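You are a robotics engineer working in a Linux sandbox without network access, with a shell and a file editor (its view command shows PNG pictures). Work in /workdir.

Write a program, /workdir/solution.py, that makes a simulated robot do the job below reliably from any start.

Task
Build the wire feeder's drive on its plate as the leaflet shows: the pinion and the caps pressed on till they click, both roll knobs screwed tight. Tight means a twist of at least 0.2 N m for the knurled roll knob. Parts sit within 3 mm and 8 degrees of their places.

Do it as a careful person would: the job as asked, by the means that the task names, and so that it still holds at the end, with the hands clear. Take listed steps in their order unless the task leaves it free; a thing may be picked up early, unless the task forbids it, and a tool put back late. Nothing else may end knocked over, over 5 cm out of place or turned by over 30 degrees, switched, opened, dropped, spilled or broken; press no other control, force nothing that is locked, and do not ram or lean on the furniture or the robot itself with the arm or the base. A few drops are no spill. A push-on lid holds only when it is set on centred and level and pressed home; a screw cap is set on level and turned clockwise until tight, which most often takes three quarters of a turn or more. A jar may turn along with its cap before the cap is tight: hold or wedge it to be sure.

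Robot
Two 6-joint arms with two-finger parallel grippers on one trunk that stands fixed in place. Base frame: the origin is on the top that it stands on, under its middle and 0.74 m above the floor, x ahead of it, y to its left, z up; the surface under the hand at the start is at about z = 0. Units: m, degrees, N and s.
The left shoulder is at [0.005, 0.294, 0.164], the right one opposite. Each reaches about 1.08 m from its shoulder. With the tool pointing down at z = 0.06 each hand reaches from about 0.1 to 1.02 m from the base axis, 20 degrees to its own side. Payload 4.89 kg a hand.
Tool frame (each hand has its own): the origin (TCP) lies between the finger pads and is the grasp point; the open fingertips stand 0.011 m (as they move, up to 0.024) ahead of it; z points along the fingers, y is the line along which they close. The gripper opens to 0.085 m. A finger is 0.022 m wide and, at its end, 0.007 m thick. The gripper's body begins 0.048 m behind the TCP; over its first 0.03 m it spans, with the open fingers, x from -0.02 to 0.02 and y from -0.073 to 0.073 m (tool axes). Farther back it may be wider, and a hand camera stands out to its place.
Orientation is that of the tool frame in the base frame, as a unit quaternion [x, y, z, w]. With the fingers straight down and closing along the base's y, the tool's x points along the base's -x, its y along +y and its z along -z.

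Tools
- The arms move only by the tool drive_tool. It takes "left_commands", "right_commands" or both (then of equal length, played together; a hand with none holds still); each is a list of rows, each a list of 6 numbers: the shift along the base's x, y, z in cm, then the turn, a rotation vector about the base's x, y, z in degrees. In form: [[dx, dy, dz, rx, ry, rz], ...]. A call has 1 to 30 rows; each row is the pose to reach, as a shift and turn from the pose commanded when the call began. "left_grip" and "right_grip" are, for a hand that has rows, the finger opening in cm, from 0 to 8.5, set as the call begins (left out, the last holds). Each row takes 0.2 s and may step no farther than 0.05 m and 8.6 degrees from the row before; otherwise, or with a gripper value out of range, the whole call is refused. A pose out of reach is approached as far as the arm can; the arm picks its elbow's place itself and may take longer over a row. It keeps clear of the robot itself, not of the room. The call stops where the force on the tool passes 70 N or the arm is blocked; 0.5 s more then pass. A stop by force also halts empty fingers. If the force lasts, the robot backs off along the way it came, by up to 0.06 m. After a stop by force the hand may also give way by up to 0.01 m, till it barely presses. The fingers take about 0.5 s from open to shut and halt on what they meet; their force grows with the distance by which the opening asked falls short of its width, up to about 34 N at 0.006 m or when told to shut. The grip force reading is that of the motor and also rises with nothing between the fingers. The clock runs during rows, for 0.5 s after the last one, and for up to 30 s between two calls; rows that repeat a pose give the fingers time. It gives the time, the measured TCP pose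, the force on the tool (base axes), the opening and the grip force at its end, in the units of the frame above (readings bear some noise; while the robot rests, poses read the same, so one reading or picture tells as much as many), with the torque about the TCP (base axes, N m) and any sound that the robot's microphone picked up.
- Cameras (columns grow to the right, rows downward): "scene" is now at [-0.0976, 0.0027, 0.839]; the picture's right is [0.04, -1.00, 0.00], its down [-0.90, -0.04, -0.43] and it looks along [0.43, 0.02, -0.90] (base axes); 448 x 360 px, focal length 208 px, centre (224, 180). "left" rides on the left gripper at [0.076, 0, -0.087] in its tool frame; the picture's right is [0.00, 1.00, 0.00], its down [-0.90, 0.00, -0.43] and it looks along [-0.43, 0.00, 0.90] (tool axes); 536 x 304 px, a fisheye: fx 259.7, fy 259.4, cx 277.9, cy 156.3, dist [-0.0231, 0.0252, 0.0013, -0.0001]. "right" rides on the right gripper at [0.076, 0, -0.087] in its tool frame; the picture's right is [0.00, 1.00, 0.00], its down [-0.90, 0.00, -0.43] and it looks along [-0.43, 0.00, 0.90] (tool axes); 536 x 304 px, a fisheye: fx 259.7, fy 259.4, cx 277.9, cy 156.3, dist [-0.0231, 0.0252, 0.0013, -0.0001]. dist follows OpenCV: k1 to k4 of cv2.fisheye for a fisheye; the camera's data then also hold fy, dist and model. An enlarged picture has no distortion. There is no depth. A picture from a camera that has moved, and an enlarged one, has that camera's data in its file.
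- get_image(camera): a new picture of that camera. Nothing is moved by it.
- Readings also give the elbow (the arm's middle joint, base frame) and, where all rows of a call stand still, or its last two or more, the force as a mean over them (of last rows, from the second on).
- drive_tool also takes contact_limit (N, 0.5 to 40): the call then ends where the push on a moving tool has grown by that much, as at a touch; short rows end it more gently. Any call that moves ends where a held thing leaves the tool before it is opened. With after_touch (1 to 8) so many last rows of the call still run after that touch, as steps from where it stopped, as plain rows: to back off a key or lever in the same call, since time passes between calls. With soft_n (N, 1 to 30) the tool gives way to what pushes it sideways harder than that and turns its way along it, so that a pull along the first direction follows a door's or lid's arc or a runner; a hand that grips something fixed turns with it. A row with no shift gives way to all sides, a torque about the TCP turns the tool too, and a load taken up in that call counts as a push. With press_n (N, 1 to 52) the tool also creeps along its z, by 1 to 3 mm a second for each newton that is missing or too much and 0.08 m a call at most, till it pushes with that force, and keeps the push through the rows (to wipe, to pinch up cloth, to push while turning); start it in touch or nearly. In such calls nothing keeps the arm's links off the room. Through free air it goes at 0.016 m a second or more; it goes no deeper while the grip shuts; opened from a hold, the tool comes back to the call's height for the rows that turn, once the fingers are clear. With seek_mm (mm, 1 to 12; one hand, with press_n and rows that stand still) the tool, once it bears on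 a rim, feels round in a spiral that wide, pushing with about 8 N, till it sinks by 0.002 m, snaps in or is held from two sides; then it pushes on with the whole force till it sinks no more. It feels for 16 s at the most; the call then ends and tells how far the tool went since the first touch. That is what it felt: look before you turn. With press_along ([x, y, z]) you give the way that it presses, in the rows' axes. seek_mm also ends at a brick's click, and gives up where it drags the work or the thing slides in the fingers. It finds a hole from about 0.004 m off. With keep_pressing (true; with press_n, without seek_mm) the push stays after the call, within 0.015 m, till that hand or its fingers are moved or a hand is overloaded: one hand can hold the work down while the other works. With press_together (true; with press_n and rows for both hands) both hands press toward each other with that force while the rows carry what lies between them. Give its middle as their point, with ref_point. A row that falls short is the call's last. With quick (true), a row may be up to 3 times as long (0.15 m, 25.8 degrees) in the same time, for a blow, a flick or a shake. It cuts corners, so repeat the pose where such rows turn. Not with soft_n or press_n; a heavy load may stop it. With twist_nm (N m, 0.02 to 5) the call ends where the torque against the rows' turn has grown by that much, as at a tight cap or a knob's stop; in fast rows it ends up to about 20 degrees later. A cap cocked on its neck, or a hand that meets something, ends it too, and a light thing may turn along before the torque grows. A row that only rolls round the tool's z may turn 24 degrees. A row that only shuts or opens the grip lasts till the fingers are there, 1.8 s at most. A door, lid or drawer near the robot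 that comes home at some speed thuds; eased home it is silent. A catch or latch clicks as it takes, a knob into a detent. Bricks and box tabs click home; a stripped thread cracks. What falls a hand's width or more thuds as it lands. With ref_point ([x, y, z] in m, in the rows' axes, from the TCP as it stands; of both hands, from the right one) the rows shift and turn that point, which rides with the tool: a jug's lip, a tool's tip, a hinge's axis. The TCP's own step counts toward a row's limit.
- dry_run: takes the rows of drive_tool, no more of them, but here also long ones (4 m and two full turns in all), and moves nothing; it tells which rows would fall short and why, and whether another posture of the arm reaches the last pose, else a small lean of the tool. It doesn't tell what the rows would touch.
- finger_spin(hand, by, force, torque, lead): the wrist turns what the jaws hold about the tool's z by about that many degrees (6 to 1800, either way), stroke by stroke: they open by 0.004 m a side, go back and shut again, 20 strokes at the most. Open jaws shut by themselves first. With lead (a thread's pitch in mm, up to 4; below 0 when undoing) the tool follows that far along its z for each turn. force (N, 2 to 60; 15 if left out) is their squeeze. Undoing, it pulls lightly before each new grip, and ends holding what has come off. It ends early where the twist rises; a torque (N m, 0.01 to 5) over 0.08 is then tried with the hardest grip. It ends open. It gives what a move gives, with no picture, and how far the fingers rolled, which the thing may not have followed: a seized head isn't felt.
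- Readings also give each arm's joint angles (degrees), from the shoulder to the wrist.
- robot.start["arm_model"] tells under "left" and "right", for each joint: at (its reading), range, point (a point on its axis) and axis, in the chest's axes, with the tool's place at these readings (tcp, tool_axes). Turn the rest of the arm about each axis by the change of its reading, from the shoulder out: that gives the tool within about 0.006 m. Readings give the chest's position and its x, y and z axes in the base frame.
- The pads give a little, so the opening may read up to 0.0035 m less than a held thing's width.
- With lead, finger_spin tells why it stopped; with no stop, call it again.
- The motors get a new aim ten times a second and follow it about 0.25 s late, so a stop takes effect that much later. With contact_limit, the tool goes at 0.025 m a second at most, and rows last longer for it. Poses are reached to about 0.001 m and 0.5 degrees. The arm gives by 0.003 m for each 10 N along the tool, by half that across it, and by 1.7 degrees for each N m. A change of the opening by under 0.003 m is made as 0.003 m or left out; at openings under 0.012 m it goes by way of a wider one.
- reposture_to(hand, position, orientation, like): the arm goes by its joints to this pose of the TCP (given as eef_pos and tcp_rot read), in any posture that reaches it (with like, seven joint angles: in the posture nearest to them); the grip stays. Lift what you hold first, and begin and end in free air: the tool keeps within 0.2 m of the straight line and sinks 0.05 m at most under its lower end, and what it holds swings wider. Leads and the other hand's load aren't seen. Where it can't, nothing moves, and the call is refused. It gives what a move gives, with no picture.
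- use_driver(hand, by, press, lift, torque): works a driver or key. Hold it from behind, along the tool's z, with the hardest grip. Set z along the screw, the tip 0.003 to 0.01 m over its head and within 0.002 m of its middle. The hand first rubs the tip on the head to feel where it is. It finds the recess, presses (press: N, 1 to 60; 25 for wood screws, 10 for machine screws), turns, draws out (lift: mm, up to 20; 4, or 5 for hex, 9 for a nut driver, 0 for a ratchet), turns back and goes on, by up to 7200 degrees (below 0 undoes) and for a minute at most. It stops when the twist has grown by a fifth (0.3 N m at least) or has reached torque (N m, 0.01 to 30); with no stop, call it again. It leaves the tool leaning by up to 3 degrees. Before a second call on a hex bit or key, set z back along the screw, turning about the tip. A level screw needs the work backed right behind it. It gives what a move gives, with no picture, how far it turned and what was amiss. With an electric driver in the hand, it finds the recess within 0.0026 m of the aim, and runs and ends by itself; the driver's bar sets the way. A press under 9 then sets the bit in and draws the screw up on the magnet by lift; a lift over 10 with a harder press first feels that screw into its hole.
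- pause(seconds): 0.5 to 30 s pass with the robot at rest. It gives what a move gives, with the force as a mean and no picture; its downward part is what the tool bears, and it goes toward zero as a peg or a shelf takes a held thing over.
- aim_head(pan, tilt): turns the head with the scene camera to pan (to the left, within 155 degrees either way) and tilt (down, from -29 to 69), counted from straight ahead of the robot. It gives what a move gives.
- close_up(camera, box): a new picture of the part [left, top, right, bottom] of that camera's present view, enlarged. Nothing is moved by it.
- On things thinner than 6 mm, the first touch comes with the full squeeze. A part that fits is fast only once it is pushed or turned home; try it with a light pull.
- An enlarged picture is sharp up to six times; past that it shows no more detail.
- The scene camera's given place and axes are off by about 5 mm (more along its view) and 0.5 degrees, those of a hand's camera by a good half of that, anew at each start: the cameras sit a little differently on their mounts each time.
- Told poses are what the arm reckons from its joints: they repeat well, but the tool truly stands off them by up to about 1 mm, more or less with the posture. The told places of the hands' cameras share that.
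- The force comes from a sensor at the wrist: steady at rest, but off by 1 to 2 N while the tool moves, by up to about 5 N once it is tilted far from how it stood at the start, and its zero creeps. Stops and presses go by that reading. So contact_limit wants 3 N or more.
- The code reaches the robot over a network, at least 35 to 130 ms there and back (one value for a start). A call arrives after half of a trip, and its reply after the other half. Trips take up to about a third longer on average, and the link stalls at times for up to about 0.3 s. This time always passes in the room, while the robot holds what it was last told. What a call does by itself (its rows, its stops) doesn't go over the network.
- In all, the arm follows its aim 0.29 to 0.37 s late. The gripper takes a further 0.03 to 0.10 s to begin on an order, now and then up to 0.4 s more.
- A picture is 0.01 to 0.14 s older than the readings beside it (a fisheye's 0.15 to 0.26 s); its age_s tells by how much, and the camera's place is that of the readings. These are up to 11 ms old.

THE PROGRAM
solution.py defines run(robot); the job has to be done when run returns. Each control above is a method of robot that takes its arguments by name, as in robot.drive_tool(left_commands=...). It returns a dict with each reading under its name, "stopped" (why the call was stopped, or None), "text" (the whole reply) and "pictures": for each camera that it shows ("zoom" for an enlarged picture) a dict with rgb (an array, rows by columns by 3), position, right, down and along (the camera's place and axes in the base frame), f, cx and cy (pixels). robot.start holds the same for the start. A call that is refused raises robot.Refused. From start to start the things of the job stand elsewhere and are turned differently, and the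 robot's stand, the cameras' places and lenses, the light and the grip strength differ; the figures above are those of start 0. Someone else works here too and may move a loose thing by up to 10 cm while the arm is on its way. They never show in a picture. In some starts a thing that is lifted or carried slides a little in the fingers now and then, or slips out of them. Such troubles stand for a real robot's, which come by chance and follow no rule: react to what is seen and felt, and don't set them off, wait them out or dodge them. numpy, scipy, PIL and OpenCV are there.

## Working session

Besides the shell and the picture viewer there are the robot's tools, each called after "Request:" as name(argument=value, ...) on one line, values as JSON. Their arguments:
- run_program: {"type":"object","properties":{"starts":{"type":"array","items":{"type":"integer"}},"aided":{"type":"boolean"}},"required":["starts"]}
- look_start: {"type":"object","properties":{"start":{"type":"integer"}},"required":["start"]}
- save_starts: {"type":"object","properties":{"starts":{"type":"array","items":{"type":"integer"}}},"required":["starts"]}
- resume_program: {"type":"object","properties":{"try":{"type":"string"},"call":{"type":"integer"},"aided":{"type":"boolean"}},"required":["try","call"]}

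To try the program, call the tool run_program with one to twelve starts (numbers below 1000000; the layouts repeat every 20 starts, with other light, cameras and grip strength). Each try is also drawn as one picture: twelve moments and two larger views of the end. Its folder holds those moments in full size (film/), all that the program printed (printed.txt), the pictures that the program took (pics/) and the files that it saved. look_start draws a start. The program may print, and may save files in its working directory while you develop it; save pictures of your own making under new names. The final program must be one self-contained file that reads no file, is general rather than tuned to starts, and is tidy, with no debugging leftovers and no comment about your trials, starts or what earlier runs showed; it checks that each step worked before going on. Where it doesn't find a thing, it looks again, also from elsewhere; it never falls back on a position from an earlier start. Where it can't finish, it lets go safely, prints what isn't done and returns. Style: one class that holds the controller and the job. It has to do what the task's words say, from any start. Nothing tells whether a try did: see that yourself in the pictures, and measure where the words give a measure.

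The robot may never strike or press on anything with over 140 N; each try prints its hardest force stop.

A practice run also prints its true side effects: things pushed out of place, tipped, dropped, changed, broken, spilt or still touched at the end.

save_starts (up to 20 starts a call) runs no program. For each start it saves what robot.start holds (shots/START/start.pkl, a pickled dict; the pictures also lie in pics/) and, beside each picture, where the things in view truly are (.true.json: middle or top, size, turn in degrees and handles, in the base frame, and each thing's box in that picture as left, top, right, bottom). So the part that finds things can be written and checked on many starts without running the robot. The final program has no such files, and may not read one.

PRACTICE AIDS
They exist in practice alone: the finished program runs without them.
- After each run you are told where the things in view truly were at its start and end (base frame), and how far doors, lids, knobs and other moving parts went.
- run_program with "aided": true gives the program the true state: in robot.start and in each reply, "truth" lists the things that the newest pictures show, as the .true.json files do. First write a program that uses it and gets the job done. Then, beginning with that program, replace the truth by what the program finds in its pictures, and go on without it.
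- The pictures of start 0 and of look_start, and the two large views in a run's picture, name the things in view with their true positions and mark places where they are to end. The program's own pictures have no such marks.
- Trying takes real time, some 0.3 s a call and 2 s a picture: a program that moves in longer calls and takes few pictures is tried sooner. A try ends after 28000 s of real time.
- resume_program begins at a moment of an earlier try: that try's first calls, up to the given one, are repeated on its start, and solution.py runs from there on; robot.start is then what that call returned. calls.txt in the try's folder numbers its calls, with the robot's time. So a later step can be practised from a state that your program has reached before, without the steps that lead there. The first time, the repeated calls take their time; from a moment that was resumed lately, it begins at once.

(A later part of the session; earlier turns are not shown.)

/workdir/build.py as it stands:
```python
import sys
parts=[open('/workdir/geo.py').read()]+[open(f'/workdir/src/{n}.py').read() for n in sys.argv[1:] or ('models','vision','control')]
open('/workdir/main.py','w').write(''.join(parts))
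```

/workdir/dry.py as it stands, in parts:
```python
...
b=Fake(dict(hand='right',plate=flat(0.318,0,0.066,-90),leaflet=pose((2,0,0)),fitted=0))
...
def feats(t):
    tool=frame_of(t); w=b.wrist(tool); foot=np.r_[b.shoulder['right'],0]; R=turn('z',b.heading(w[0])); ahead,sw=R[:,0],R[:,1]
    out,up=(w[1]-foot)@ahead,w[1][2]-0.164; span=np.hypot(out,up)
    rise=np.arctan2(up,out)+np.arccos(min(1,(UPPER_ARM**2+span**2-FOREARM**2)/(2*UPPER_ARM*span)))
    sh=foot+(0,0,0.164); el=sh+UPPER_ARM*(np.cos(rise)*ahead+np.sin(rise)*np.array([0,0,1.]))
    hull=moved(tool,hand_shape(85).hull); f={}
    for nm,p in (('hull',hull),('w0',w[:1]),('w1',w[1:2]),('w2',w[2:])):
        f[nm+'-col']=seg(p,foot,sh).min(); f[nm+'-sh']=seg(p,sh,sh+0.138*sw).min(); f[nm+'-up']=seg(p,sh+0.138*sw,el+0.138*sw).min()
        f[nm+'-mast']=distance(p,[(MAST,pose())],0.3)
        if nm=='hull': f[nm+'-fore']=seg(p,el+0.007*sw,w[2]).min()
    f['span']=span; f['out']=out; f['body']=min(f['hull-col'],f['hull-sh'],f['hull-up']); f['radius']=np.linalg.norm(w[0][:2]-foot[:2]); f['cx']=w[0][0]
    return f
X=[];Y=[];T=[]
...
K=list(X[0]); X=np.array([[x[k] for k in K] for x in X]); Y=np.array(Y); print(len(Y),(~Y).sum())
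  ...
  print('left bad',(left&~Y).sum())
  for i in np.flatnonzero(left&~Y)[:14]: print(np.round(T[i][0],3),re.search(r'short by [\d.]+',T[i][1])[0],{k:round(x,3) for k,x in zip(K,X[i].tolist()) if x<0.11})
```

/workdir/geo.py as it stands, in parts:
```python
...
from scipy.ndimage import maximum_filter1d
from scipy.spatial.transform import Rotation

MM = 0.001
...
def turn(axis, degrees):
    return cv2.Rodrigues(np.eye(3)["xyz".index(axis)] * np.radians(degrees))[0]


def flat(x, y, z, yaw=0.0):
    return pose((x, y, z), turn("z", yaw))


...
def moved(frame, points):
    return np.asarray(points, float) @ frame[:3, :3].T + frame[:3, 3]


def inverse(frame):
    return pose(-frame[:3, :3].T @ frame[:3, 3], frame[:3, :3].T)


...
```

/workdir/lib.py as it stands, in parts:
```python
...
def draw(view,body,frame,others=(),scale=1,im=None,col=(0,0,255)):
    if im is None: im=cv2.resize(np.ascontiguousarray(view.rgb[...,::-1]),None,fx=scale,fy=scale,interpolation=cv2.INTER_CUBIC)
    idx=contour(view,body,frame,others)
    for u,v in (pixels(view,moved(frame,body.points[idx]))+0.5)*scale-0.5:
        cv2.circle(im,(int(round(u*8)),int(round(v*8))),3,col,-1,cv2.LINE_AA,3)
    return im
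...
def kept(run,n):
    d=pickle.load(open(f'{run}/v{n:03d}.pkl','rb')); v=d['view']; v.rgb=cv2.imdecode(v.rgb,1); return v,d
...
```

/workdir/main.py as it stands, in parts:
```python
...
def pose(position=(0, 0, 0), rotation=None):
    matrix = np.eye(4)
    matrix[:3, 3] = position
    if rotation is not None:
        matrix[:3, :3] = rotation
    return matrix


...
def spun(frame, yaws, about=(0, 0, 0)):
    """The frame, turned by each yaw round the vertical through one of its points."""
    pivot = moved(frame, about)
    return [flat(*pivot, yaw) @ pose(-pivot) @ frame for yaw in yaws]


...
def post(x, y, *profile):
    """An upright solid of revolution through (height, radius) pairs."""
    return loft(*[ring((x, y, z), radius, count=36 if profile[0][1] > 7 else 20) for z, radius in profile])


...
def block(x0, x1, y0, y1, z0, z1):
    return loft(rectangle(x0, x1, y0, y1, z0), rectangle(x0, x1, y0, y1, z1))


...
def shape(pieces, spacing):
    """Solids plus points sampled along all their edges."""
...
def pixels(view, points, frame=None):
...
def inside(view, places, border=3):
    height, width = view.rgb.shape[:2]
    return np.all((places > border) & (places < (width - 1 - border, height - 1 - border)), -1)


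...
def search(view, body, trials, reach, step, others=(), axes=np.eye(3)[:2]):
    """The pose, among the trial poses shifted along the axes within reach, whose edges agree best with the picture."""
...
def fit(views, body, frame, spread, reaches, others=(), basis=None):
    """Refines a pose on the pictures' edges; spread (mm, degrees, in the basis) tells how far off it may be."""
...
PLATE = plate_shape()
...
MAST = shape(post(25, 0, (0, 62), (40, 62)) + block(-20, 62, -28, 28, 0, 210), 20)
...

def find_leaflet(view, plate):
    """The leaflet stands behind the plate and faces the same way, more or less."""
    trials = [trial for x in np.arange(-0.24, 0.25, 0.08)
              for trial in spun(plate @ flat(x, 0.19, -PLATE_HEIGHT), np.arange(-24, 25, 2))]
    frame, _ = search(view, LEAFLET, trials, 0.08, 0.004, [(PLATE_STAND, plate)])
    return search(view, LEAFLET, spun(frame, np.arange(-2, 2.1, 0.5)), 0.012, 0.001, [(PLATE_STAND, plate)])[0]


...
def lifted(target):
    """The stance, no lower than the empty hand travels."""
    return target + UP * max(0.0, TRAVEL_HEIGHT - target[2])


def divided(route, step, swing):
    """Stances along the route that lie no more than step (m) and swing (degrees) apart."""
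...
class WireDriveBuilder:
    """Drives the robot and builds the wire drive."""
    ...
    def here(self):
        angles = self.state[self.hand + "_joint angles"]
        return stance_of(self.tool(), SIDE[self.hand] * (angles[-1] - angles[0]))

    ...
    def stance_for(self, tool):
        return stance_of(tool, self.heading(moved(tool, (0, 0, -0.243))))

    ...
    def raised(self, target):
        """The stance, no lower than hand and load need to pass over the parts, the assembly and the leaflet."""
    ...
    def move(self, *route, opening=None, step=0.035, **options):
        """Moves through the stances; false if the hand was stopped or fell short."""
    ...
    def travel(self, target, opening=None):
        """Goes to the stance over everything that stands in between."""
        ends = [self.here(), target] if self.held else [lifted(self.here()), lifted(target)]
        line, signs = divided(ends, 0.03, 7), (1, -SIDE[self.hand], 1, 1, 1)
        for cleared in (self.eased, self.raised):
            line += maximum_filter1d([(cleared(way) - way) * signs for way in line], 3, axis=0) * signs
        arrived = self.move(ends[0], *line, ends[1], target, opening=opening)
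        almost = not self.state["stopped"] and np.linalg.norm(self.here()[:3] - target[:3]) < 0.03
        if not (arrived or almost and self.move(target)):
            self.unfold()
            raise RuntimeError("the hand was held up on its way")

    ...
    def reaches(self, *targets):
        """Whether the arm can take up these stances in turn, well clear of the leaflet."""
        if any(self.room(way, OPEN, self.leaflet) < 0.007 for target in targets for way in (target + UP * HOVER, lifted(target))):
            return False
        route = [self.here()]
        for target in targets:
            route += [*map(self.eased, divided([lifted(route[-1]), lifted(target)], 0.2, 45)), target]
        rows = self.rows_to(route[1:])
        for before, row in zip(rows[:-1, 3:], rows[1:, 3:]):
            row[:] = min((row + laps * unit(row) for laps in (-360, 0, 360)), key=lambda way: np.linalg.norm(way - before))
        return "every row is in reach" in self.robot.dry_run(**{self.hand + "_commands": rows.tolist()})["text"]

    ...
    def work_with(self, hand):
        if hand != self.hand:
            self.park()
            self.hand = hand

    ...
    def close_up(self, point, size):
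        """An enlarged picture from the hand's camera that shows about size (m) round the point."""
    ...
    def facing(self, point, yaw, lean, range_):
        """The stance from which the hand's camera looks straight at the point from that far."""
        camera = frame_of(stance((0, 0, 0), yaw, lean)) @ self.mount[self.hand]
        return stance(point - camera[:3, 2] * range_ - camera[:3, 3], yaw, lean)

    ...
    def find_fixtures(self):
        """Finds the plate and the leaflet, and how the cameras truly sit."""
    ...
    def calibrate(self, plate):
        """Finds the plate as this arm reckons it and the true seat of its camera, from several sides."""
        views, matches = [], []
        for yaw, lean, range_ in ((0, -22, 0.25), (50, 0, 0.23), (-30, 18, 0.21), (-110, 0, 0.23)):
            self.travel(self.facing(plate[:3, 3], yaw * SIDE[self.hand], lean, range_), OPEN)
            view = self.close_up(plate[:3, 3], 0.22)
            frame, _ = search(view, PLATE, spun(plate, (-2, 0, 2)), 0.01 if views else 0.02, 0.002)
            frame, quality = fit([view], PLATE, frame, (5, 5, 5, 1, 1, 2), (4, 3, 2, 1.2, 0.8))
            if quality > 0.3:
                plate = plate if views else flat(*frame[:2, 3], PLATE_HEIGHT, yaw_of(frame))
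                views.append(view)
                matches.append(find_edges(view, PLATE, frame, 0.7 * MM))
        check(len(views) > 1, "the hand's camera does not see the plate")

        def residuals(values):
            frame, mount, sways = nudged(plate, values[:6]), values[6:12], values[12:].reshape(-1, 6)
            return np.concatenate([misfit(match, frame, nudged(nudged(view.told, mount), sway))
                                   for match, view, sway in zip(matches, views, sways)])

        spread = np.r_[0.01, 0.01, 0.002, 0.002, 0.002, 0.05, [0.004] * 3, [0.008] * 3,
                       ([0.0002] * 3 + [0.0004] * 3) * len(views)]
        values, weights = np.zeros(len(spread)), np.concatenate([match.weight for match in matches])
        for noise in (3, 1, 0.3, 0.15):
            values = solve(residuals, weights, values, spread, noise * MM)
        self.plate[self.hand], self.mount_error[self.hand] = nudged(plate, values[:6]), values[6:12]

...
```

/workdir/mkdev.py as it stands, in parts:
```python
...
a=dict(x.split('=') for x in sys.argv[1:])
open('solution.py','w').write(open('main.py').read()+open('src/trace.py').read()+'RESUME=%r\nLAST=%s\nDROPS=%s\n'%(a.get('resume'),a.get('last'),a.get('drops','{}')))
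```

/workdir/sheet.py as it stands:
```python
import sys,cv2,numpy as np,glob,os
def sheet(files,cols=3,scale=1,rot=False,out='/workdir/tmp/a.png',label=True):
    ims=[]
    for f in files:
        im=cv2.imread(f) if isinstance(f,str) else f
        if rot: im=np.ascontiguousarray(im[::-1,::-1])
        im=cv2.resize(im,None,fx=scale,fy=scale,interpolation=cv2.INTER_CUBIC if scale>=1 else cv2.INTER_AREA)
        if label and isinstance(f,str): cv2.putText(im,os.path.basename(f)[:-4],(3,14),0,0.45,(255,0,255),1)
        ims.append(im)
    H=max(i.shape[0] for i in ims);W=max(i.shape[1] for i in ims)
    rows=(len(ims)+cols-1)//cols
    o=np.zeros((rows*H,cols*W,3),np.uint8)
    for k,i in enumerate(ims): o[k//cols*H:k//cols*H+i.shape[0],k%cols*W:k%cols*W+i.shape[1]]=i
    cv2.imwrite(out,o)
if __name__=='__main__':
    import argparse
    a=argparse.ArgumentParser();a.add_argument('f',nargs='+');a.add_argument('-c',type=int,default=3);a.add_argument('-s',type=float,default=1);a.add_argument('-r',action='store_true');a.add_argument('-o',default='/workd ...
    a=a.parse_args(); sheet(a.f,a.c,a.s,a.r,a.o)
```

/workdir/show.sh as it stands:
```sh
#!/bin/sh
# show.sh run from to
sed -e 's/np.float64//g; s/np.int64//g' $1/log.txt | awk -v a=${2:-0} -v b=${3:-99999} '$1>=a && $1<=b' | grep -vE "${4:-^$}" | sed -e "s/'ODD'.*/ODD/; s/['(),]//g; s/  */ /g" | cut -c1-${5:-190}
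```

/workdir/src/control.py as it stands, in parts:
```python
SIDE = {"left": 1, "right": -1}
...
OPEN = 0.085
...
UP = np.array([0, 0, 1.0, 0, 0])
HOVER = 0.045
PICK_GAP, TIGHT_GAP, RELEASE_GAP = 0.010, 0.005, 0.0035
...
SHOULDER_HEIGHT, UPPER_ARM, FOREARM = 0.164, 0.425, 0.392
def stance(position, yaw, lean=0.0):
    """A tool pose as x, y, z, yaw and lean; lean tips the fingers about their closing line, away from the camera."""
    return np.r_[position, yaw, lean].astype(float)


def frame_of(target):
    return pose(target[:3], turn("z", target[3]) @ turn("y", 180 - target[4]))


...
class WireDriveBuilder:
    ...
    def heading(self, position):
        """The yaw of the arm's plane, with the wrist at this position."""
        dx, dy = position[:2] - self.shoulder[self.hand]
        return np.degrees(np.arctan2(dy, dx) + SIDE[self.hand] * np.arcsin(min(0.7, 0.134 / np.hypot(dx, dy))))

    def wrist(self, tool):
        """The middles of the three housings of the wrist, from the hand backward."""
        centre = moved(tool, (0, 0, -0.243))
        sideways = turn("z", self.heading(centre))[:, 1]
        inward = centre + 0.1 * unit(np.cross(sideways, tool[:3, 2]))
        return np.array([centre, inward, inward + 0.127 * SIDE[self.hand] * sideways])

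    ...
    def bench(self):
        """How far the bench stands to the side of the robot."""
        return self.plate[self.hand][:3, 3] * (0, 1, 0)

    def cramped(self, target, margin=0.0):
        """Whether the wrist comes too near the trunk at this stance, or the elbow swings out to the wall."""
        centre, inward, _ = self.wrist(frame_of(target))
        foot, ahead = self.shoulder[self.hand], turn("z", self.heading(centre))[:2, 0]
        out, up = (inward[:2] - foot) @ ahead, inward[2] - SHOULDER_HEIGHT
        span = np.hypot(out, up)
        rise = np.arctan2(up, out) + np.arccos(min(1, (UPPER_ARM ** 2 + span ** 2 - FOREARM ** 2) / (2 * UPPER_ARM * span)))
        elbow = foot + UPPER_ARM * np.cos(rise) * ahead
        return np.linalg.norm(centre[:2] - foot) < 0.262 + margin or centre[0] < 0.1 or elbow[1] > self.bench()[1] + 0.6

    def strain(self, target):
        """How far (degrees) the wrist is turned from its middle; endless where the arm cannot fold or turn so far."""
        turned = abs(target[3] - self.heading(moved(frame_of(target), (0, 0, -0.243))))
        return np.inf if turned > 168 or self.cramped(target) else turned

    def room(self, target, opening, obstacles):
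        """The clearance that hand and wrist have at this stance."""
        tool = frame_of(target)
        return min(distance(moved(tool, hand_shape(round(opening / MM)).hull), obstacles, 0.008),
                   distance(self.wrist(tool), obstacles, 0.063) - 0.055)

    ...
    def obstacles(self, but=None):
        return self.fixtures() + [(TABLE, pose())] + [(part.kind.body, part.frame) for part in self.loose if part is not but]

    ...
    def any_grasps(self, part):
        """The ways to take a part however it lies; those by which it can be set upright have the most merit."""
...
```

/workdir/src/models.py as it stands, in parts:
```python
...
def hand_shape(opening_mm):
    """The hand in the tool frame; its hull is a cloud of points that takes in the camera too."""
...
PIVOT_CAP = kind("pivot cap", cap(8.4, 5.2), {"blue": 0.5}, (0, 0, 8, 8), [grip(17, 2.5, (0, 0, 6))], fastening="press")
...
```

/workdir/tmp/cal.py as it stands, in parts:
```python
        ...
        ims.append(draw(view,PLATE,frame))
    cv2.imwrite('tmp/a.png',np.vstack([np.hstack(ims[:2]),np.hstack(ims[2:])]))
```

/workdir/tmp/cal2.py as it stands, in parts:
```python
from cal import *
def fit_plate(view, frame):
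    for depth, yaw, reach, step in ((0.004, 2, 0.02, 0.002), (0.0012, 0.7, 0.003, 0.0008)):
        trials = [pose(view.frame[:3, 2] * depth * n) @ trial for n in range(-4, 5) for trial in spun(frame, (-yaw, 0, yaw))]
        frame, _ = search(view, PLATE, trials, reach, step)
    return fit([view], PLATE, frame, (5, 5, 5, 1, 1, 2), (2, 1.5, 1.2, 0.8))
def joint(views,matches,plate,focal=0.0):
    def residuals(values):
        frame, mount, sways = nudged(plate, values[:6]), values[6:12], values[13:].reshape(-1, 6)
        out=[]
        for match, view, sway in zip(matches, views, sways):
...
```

```bash
cd /workdir && python - <<'E'
from dry import *
g=lambda k:X[:,K.index(k)]
base=(g('cx')>0.1)&(g('span')>0.155)
for k,others in (('hull-col',('hull-sh','hull-up')),('hull-sh',('hull-col',)),('hull-up',('hull-col',)),('body',())):
    print('\nby',k)
    for lo in np.arange(0.07,0.11,0.003):
        m=base&(g(k)>=lo)&(g(k)<lo+0.003)
        for o in others: m&=g(o)>0.095
        print(round(lo,3),(m&Y).sum(),(m&~Y).sum(),end=' | ')
print()
for i in np.flatnonzero(base&(g('body')>0.084)&~Y): print(np.round(T[i][0],3).tolist(),re.search(r'short by [\d.]+',T[i][1])[0],{k:round(float(g(k)[i]),3) for k in ('span','radius','hull-col','hull-sh','hull-up')})
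E
```

```text
{'left': array([0.06, 0.42]), 'right': array([ 0.06, -0.42])}
1313 219

by hull-col
0.07 0 0 | 0.073 0 0 | 0.076 0 0 | 0.079 0 0 | 0.082 1 0 | 0.085 0 3 | 0.088 0 3 | 0.091 2 2 | 0.094 2 0 | 0.097 1 1 | 0.1 5 0 | 0.103 6 0 | 0.106 6 0 | 0.109 7 0 | 
by hull-sh
0.07 2 6 | 0.073 3 8 | 0.076 4 11 | 0.079 7 5 | 0.082 10 0 | 0.085 11 1 | 0.088 19 0 | 0.091 18 0 | 0.094 13 0 | 0.097 12 0 | 0.1 20 0 | 0.103 17 0 | 0.106 15 0 | 0.109 19 0 | 
by hull-up
0.07 0 8 | 0.073 2 8 | 0.076 5 15 | 0.079 4 3 | 0.082 8 3 | 0.085 6 1 | 0.088 16 0 | 0.091 19 0 | 0.094 9 0 | 0.097 14 0 | 0.1 18 0 | 0.103 11 0 | 0.106 14 0 | 0.109 18 0 | 
by body
0.07 2 8 | 0.073 5 13 | 0.076 8 13 | 0.079 8 8 | 0.082 15 0 | 0.085 12 5 | 0.088 21 3 | 0.091 20 2 | 0.094 15 0 | 0.097 13 1 | 0.1 22 0 | 0.103 20 0 | 0.106 19 0 | 0.109 24 0 | 
[0.098, -0.302, 0.07, 37.562, -50.0] short by 0.014 {'span': 0.243, 'radius': 0.297, 'hull-col': 0.089, 'hull-sh': 0.088, 'hull-up': 0.089}
[0.175, -0.402, 0.025, -141.061, 45.0] short by 0.007 {'span': 0.189, 'radius': 0.279, 'hull-col': 0.085, 'hull-sh': 0.121, 'hull-up': 0.126}
[0.168, -0.356, 0.07, 55.161, -60.0] short by 0.006 {'span': 0.267, 'radius': 0.329, 'hull-col': 0.099, 'hull-sh': 0.12, 'hull-up': 0.129}
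[0.176, -0.351, 0.07, -103.7, 37.0] short by 0.013 {'span': 0.193, 'radius': 0.259, 'hull-col': 0.092, 'hull-sh': 0.095, 'hull-up': 0.111}
[0.147, -0.535, 0.07, -165.148, 45.0] short by 0.007 {'span': 0.183, 'radius': 0.263, 'hull-col': 0.089, 'hull-sh': 0.102, 'hull-up': 0.13}
[0.08, -0.53, 0.025, -238.885, 45.0] short by 0.017 {'span': 0.192, 'radius': 0.279, 'hull-col': 0.089, 'hull-sh': 0.12, 'hull-up': 0.123}
[0.184, -0.497, 0.07, 45.979, -60.0] short by 0.013 {'span': 0.196, 'radius': 0.281, 'hull-col': 0.087, 'hull-sh': 0.107, 'hull-up': 0.146}
[0.189, -0.466, 0.12, -45.187, -40.0] short by 0.007 {'span': 0.269, 'radius': 0.286, 'hull-col': 0.108, 'hull-sh': 0.086, 'hull-up': 0.086}
[0.196, -0.452, 0.07, -131.627, 45.0] short by 0.014 {'span': 0.192, 'radius': 0.268, 'hull-col': 0.087, 'hull-sh': 0.102, 'hull-up': 0.127}
[0.07, -0.303, 0.025, -115.871, 37.0] short by 0.004 {'span': 0.179, 'radius': 0.259, 'hull-col': 0.094, 'hull-sh': 0.095, 'hull-up': 0.103}
[0.081, -0.569, 0.07, -7.222, -50.0] short by 0.01 {'span': 0.182, 'radius': 0.268, 'hull-col': 0.09, 'hull-sh': 0.106, 'hull-up': 0.14}
```

```bash
cd /workdir && cat > edit.py <<'E'
M,V,C,G,T='src/models.py','src/vision.py','src/control.py','geo.py','src/trace.py'
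def sub(path,a,b):
    s=open(path).read(); assert s.count(a)==1,(a,s.count(a)); open(path,'w').write(s.replace(a,b))
E
python - <<'E'
from edit import *
s=open(C).read(); i=s.index('    def cramped('); j=s.index('    def strain(')
open(C,'w').write(s[:i]+'''    def cramped(self, target, margin=0.0):
        """Whether the arm folds too tightly at this stance, swings out to the wall, or meets its own hand."""
        tool, foot = frame_of(target), np.r_[self.shoulder[self.hand], 0]
        centre, inward, _ = self.wrist(tool)
        plane = flat(*foot, self.heading(centre))
        out, _, up = moved(inverse(plane), inward) - (0, 0, SHOULDER_HEIGHT)
        span = np.hypot(out, up)
        rise = np.arctan2(up, out) + np.arccos(min(1, (UPPER_ARM ** 2 + span ** 2 - FOREARM ** 2) / (2 * UPPER_ARM * span)))
        links = [(0, 0, 0), (0, 0, SHOULDER_HEIGHT), (0, -SIDE[self.hand] * 0.138, 0), UPPER_ARM * turn("y", -np.degrees(rise))[:, 0]]
        joints = moved(plane, np.cumsum(links, 0))
        limbs = np.linspace(joints[:-1], joints[1:], 12).reshape(-1, 3)
        return (span < 0.16 + margin or np.linalg.norm((centre - foot)[:2]) < 0.23 + margin or centre[0] < 0.1
                or foot[1] + (joints[3] - joints[2])[1] > self.bench()[1] + 0.6
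                or cdist(moved(tool, hand_shape(round(OPEN / MM)).hull[::3]), limbs).min() < 0.096 + margin)

'''+s[j:])
sub(G,"from scipy.spatial.transform","from scipy.spatial.distance import cdist\nfrom scipy.spatial.transform")
E
python build.py; python - <<'E'
from dry import *
c=np.array([b.cramped(t) for t,_ in T]); print('ok-but-cramped',(c&Y).sum(),'bad-not-cramped',(~c&~Y).sum(),len(hand_shape(85).hull))
t0=time.time(); [b.cramped(t) for t,_ in T]; print((time.time()-t0)/len(T))
for r in (0.098,0.108,0.12,0.14):
  for ang in (-30,0,30,60,90):
    p=Record(kind=PIVOT_CAP,frame=flat(0.06+r*np.cos(np.radians(ang)),-0.42+r*np.sin(np.radians(ang)),0)); b.loose=[p]
    G={tuple(g.stance[3:]):g for g in b.any_grasps(p) if g.gap==PICK_GAP and b.room(g.stance,0.027,b.obstacles(p))>0.001}.values()
    vert=[g for g in G if not b.cramped(g.stance+UP*HOVER)]
    def back(g):
        f=frame_of(g.stance)[:3,2]; return g.stance+np.r_[f/f[2]*HOVER,0,0]
    print(r,ang,len(G),'vertical',len(vert),'along',sum(not b.cramped(back(g)) for g in G),[np.round(g.stance[3:]).tolist() for g in sorted(vert,key=lambda g:-g.merit)[:3]])
E
```

```text
{'left': array([0.06, 0.42]), 'right': array([ 0.06, -0.42])}
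1313 219
ok-but-cramped 328 bad-not-cramped 1 1240
0.0001854694988195531
0.098 -30 14 vertical 5 along 14 [[-30.0, -50.0], [-20.0, -50.0], [-40.0, -60.0]]
0.098 0 14 vertical 5 along 14 [[0.0, -50.0], [10.0, -50.0], [-10.0, -60.0]]
0.098 30 14 vertical 5 along 14 [[30.0, -50.0], [40.0, -50.0], [20.0, -60.0]]
0.098 60 14 vertical 5 along 14 [[60.0, -50.0], [70.0, -50.0], [50.0, -60.0]]
0.098 90 2 vertical 0 along 2 []
0.108 -30 23 vertical 15 along 23 [[-50.0, -50.0], [-40.0, -50.0], [-30.0, -50.0]]
0.108 0 23 vertical 15 along 23 [[-20.0, -50.0], [-10.0, -50.0], [0.0, -50.0]]
0.108 30 23 vertical 15 along 23 [[10.0, -50.0], [20.0, -50.0], [30.0, -50.0]]
0.108 60 23 vertical 15 along 23 [[40.0, -50.0], [50.0, -50.0], [60.0, -50.0]]
0.108 90 6 vertical 3 along 6 [[70.0, -50.0], [-110.0, 45.0], [70.0, -60.0]]
0.12 -30 38 vertical 33 along 38 [[-30.0, -40.0], [-20.0, -40.0], [-10.0, -40.0]]
0.12 0 38 vertical 33 along 38 [[0.0, -40.0], [10.0, -40.0], [20.0, -40.0]]
0.12 30 38 vertical 33 along 38 [[30.0, -40.0], [40.0, -40.0], [50.0, -40.0]]
0.12 60 34 vertical 32 along 34 [[60.0, -40.0], [70.0, -40.0], [80.0, -40.0]]
0.12 90 10 vertical 9 along 10 [[60.0, -50.0], [70.0, -50.0], [-110.0, 37.0]]
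0.14 -30 60 vertical 56 along 60 [[-50.0, -40.0], [-40.0, -40.0], [-30.0, -40.0]]
0.14 0 60 vertical 56 along 60 [[-20.0, -40.0], [-10.0, -40.0], [0.0, -40.0]]
0.14 30 60 vertical 56 along 60 [[10.0, -40.0], [20.0, -40.0], [30.0, -40.0]]
0.14 60 47 vertical 46 along 45 [[40.0, -40.0], [50.0, -40.0], [60.0, -40.0]]
0.14 90 16 vertical 15 along 16 [[70.0, -40.0], [-110.0, 28.0], [40.0, -50.0]]
```

```bash
cd /workdir && python - <<'E'
from edit import *
sub(C,'''        ends = [self.here(), target] if self.held else [lifted(self.here()), lifted(target)]
        line, signs = divided(ends, 0.03, 7), (1, -SIDE[self.hand], 1, 1, 1)
''','''        corners = [self.here(), target] if self.held else [self.here(), lifted(self.here()), lifted(target), target]
        line, signs = divided(corners, 0.03, 7), (1, -SIDE[self.hand], 1, 1, 1)
''')
sub(C,"arrived = self.move(ends[0], *line, ends[1], target, opening=opening)","arrived = self.move(*line, target, opening=opening)")
sub(C,'''        if any(self.room(way, OPEN, self.leaflet) < 0.007 for target in targets for way in (target + UP * HOVER, lifted(target))):
            return False
        route = [self.here()]
        for target in targets:
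            route += [*map(self.eased, divided([lifted(route[-1]), lifted(target)], 0.2, 45)), target]
''','''        route = [self.here()]
        for target in targets:
            above = target + UP * HOVER
            if self.cramped(above) or min(self.room(way, OPEN, self.leaflet) for way in (above, lifted(target))) < 0.007:
                return False
            route += [*map(self.eased, divided([lifted(route[-1]), lifted(target)], 0.2, 45)), above, target]
''')
sub(C,'''            frame, _ = search(view, PLATE, spun(plate, (-2, 0, 2)), 0.01 if views else 0.02, 0.002)
            frame, quality = fit([view], PLATE, frame, (5, 5, 5, 1, 1, 2), (4, 3, 2, 1.2, 0.8))
            if quality > 0.3:
''','''            frame, quality = fit_plate(view, plate)
            if quality > 0.42:
''')
sub(V,'''def find_leaflet(''','''def fit_plate(view, frame):
    """The plate in a near view from a camera that may sit well off its given place, most of all along its view."""
    for depth, yaw, reach, step in ((0.004, 2, 0.02, 0.002), (0.0012, 0.7, 0.003, 0.0008)):
        trials = [pose(view.frame[:3, 2] * depth * n) @ trial for n in range(-4, 5) for trial in spun(frame, (-yaw, 0, yaw))]
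        frame, _ = search(view, PLATE, trials, reach, step)
    return fit([view], PLATE, frame, (5, 5, 5, 1, 1, 2), (2, 1.5, 1.2, 0.8))


def find_leaflet(''')
sub(C,"0.002, 0.002, 0.002, 0.05, [0.004] * 3, [0.008] * 3,","0.002, 0.002, 0.002, 0.05, 0.004, 0.004, 0.008, [0.008] * 3,")
E
python build.py; ./show.sh runs/025_start119 422 820 "let_go|observe" 150 | head -40; rm -f tmp/a.png; python - <<'E'
from lib import *
run='runs/025_start119'; ims=[]
for f in sorted(glob.glob(run+'/v*.pkl'))[44:]:
    n=int(f[-7:-4]); v,d=kept(run,n); p=np.array([0.08,-0.004,0.006]); u=pixels(v,p)
    if inside(v,u,15) and (moved(inverse(v.frame),p)[2]>0):
        im=draw(v,MAST,pose()); u=u.astype(int); im=cv2.copyMakeBorder(im,130,130,130,130,0)[u[1]:u[1]+260,u[0]:u[0]+260].copy(); cv2.putText(im,str(n),(3,14),0,0.5,(255,0,255)); ims.append(im)
print(len(ims)); ims+=[ims[0]*0]*(-len(ims)%4)
cv2.imwrite('tmp/a.png',np.vstack([np.hstack(ims[i:i+4]) for i in range(0,len(ims),4)]))
E
```

```text
 423.1 523 SEAT 4 centre guide
 426.2 528 look_at right [156.9 -115.5 13.4] [154.4 -126.3 181.0 72.4 -12.4] True
 426.2 528 find centre guide [157.3 -115.2 13.4] tilt 0.0 score 0.73 truth [-1.3 -2.8 0.6] 0 -180.0
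 426.2 528 plan_fitting [157.3 -115.2 37.5 120.0 0.0] 3.3 0.012
 430.6 533 locate pick o43 q 0.77 shift [-2.0 -0.4 0.0] yaw -0.2 tilt 0.0 truth [0.7 -2.4 0.6] 0 -179.8
 435.4 538 feel_down -1.0 0.0221
 438.3 542 pick 0.012
 440.3 544 !! call RuntimeError it slipped out of the fingers
 440.3 544 !! travel RuntimeError it slipped out of the fingers
 440.3 544 !! insert RuntimeError it slipped out of the fingers
 446.4 555 look_at right [220.3 -65.6 134.3] [215.7 -77.0 181.0 65.6 -12.2] True cpu 2.7
 446.4 555 recover cpu 2.7
 484.8 618 look_at right [320.1 51.7 67.9] [314.8 41.2 266.4 61.3 -12.3] True cpu 5.8
 493.7 629 look_at right [319.0 -48.3 67.9] [327.6 -131.8 246.6 95.1 12.2] True cpu 4.6
 503.5 642 look_at right [264.0 2.5 85.9] [182.9 24.3 246.6 -15.8 11.9] True cpu 3.5
 511.4 655 look_at right [264.0 2.5 85.9] [227.6 -73.9 246.5 64.0 12.0] True cpu 6.1
 511.4 655 examine none cpu 9.8
 521.5 668 look_at right [346.9 -298.7 13.2] [302.1 -318.3 174.3 23.3 0.3] True cpu 4.4
 529.3 678 look_at right [346.9 -298.7 13.2] [429.0 -264.9 158.2 22.5 -45.4] True cpu 4.4
 529.3 678 examine none cpu 9.1
 538.1 685 look_at right [100.0 -238.3 0.0] [109.1 -201.2 176.9 77.8 -27.8] True
 547.8 694 look_at left [100.0 261.7 0.0] [110.2 222.9 177.2 -75.7 -28.1] True
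 556.7 703 look_at right [140.0 -498.3 0.0] [166.7 -525.8 177.2 -44.4 -27.6] True
 564.1 713 look_at right [420.0 41.7 0.0] [444.4 71.4 176.7 52.2 -27.7] True cpu 1.6
 574.9 723 look_at left [180.0 501.7 0.0] [213.2 523.9 176.9 34.2 -27.7] True
 582.7 730 look_at left [420.0 -38.3 0.0] [475.7 -108.7 156.6 -51.7 -45.3] True
 590.5 738 look_at left [60.0 81.7 0.0] [106.9 89.6 174.7 -169.9 -0.0] True cpu 1.8
 606.7 755 look_at right [80.0 -58.3 0.0] [110.4 -97.4 174.3 127.0 0.2] True cpu 1.6
 613.7 762 look_at right [580.0 -278.3 0.0] [568.5 -281.8 180.5 15.1 -12.1] True
 622.6 772 look_at left [420.0 101.7 0.0] [450.1 75.0 176.4 -41.4 -28.0] True
 627.2 778 look_at left [480.0 41.7 0.0] [492.3 -47.1 157.4 -81.8 -45.1] True
 637.6 787 look_at right [120.0 -338.3 0.0] [172.7 -268.0 158.3 53.8 -44.7] True
 645.8 794 look_at left [580.0 181.7 0.0] [559.8 225.0 174.1 -64.4 -0.1] True
 650.9 801 look_at left [300.0 121.7 0.0] [293.3 130.1 180.7 -51.4 -11.7] True cpu 1.6
 656.0 807 look_at left [120.0 341.7 0.0] [116.5 252.3 157.8 -92.5 -45.3] True
 665.5 817 look_at right [520.0 -138.3 0.0] [510.5 -145.3 180.8 31.5 -11.8] True
 670.3 827 look_at right [320.1 51.7 67.9] [315.3 41.2 266.9 60.9 -12.0] True cpu 5.6
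 679.1 838 look_at right [319.0 -48.3 67.9] [271.4 -118.3 245.7 55.2 11.8] True cpu 3.3
 686.4 845 look_at right [160.0 -158.3 0.0] [111.7 -149.5 175.0 -11.1 0.3] True
 691.0 852 look_at right [220.0 -358.3 0.0] [256.0 -345.2 176.7 21.4 -28.1] True cpu 3.1
3
```

View /workdir/tmp/a.png

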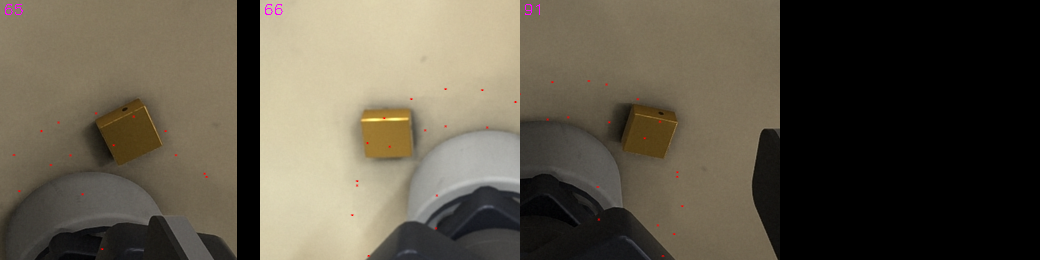

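```bash
cd /workdir && rm -f tmp/a.png; python - <<'E'
from lib import *
run='runs/025_start119'; ims=[]
best=None
V=[kept(run,n)[0] for n in (65,66,81)]
for r in range(46,66,2):
  for h in range(20,70,4):
    B=shape(post(0,0,(0,r),(h,r)),2)
    res=[search(v,B,[pose((0.0,0,0))],0.02,0.002,[(shape(block(-20,40,-28,28,40,300),50),pose())]) for v in V]
    s=sum(x[1] for x in res)
    if not best or s>best[0]: best=(s,r,h,[np.round(x[0][:2,3]*1000) for x in res],B,res)
print(best[:4])
for v,x in zip(V,best[5]): ims.append(draw(v,best[4],x[0],im=draw(v,MAST,pose(),col=(255,0,0))))
cv2.imwrite('tmp/a.png',np.hstack(ims))
E
```

```text
(np.float64(1.4597832764337282), 46, 56, [array([4., 4.]), array([ 4., -4.]), array([0., 0.])])
```

View /workdir/tmp/a.png

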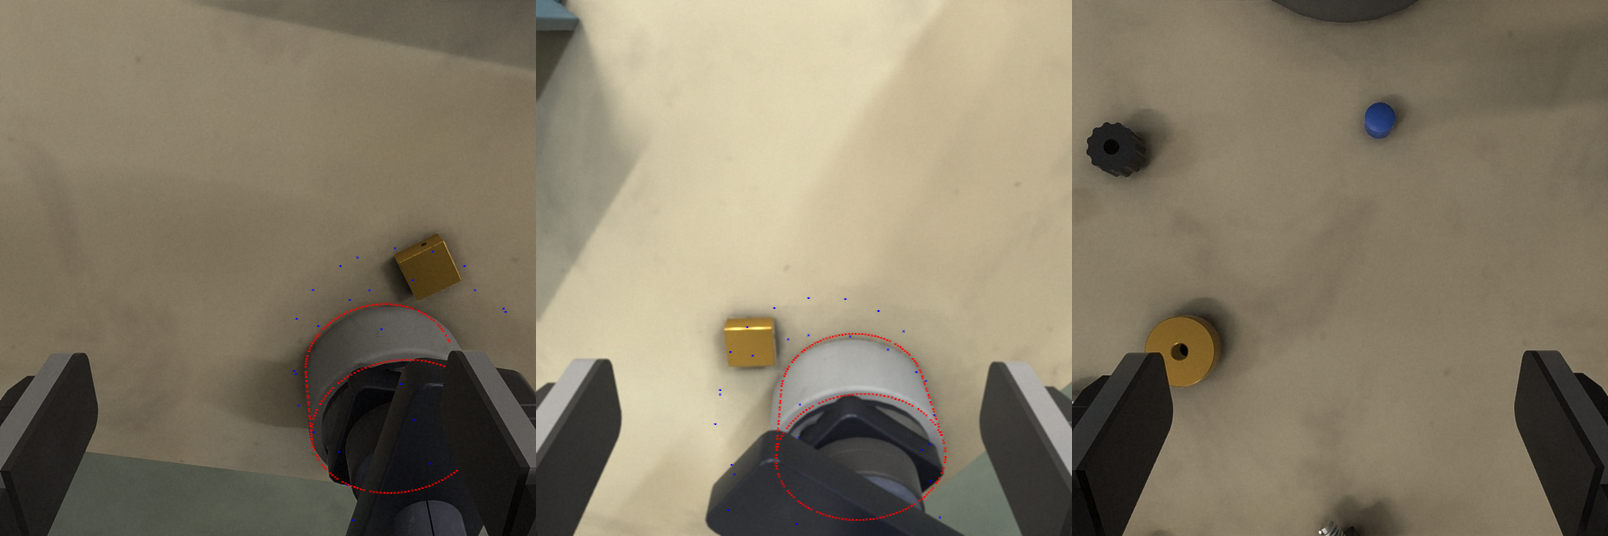

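```bash
cd /workdir && cp main.py solution.py; cat >> solution.py <<'E'

import pickle
def run(robot):
    b = WireDriveBuilder(robot)
    b.find_fixtures()
    n = 0
    for hand, point, yaw, lean, rng in (('right', (0, 0, 0.12), 140, 45, 0.36), ('right', (0, 0, 0.12), 110, 40, 0.36), ('right', (0, 0, 0.1), 180, 20, 0.36), ('right', (0.06, 0.42, 0.1), 125, 45, 0.42), ('right', (0.06, 0.42, 0.05), 100, 40, 0.34), ('left', (0, 0, 0.12), -125, 45, 0.36)):
        b.work_with(hand); point = np.array(point)
        t = b.stance_for(frame_of(b.facing(point, yaw, lean, rng)))
        if np.isfinite(b.strain(t)) and b.reaches(t):
            b.travel(b.raised(t), OPEN)
            v = b.close_up(point, 0.42)
            pickle.dump(dict(view=Record(frame=v.frame, focal=v.focal, centre=v.centre, lens=None, rgb=cv2.imencode('.png', v.rgb)[1], robot=[], cache={})), open('v%03d.pkl' % n, 'wb'))
            print(n, hand, yaw, lean); n += 1
E
```

```text
(no output)
```

Request:
run_program(starts=[119], aided=true)

```text
start 119: the program ran to its end; ended at 78 s after 35 calls; force stops 0; side effects: none; picture: runs/027_start119/film.png
truly, at the start (base frame, m): centre wire guide middle [0.156, -0.118, 0.014], turned -60.0 degrees; inlet wire guide middle [0.233, 0.204, 0.013], turned -72.0 degrees; outlet wire guide middle [0.207, -0.187, 0.013], turned -55.0 degrees; roll gear middle [0.354, 0.16, 0.005], turned -99.0 degrees; grooved feed roll middle [0.356, 0.243, 0.007], turned -105.0 degrees; plain pressure roll middle [0.317, 0.309, 0.007], turned -83.0 degrees; left pressure arm middle [0.435, 0.159, 0.017], turned -96.0 degrees; spring tensioner middle [0.441, 0.394, 0.012], turned -59.0 degrees; roll gear middle [0.32, -0.16, 0.005],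 turned -121.0 degrees; grooved feed roll middle [0.329, -0.257, 0.007], turned -108.0 degrees; plain pressure roll middle [0.368, -0.318, 0.007], turned -90.0 degrees; right pressure arm middle [0.43, -0.211, 0.017], turned -111.0 degrees; spring tensioner middle [0.404, -0.39, 0.012], turned -127.0 degrees; motor pinion middle [0.212, 0.128, 0.011], turned -120.0 degrees; knurled roll knob middle [0.203, 0.281, 0.009], turned -111.0 degrees; axle cap middle [0.434, 0.276, 0.007], turned -67.0 degrees
truly, at the end (base frame, m): centre wire guide middle [0.156, -0.118, 0.014], turned -60.0 degrees; inlet wire guide middle [0.233, 0.204, 0.013], turned -72.0 degrees; outlet wire guide middle [0.207, -0.187, 0.013], turned -55.0 degrees; roll gear middle [0.354, 0.16, 0.005], turned -99.0 degrees; grooved feed roll middle [0.356, 0.243, 0.007], turned -105.0 degrees; plain pressure roll middle [0.317, 0.309, 0.007], turned -83.0 degrees; left pressure arm middle [0.435, 0.159, 0.017], turned -96.0 degrees; spring tensioner middle [0.441, 0.394, 0.012], turned -59.0 degrees; roll gear middle [0.32, -0.16, 0.005], turned -121.0 degrees; grooved feed roll middle [0.329, -0.257, 0.007], turned -108.0 degrees; plain pressure roll middle [0.368, -0.318, 0.007], turned -90.0 degrees; right pressure arm middle [0.43, -0.211, 0.017], turned -111.0 degrees; spring tensioner middle [0.404, -0.39, 0.012], turned -127.0 degrees; motor pinion middle [0.212, 0.128, 0.011], turned -120.0 degrees; knurled roll knob middle [0.203, 0.281, 0.009], turned -111.0 degrees; axle cap middle [0.434, 0.276, 0.007], turned -67.0 degrees
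0 right 140 45
1 right 180 20
2 right 125 45
```

```bash
cd /workdir && rm -f tmp/a.png; cat > tmp/mast.py <<'E'
from lib import *
run=glob.glob('runs/027*')[0]; ims=[]
MA=shape(eval(sys.argv[1]),2); FO=shape(eval(sys.argv[2]),2)
for f in sorted(glob.glob(run+'/v*.pkl')):
    v,d=kept(run,int(f[-7:-4])); v.rgb=(255*(v.rgb/255)**0.6).astype(np.uint8)
    ims.append(draw(v,FO,flat(0.06,0.42,0),im=draw(v,MA,pose())))
ims+=[ims[0]*0]*(-len(ims)%3)
cv2.imwrite('tmp/a.png',np.vstack([np.hstack(ims[i:i+3]) for i in range(0,len(ims),3)]))
E
python tmp/mast.py "post(0,0,(0,47),(56,47))+block(-20,62,-28,28,0,210)" "post(0, 0, (0, 80), (25, 80), (235, 66))"
```

```text
(no output)
```

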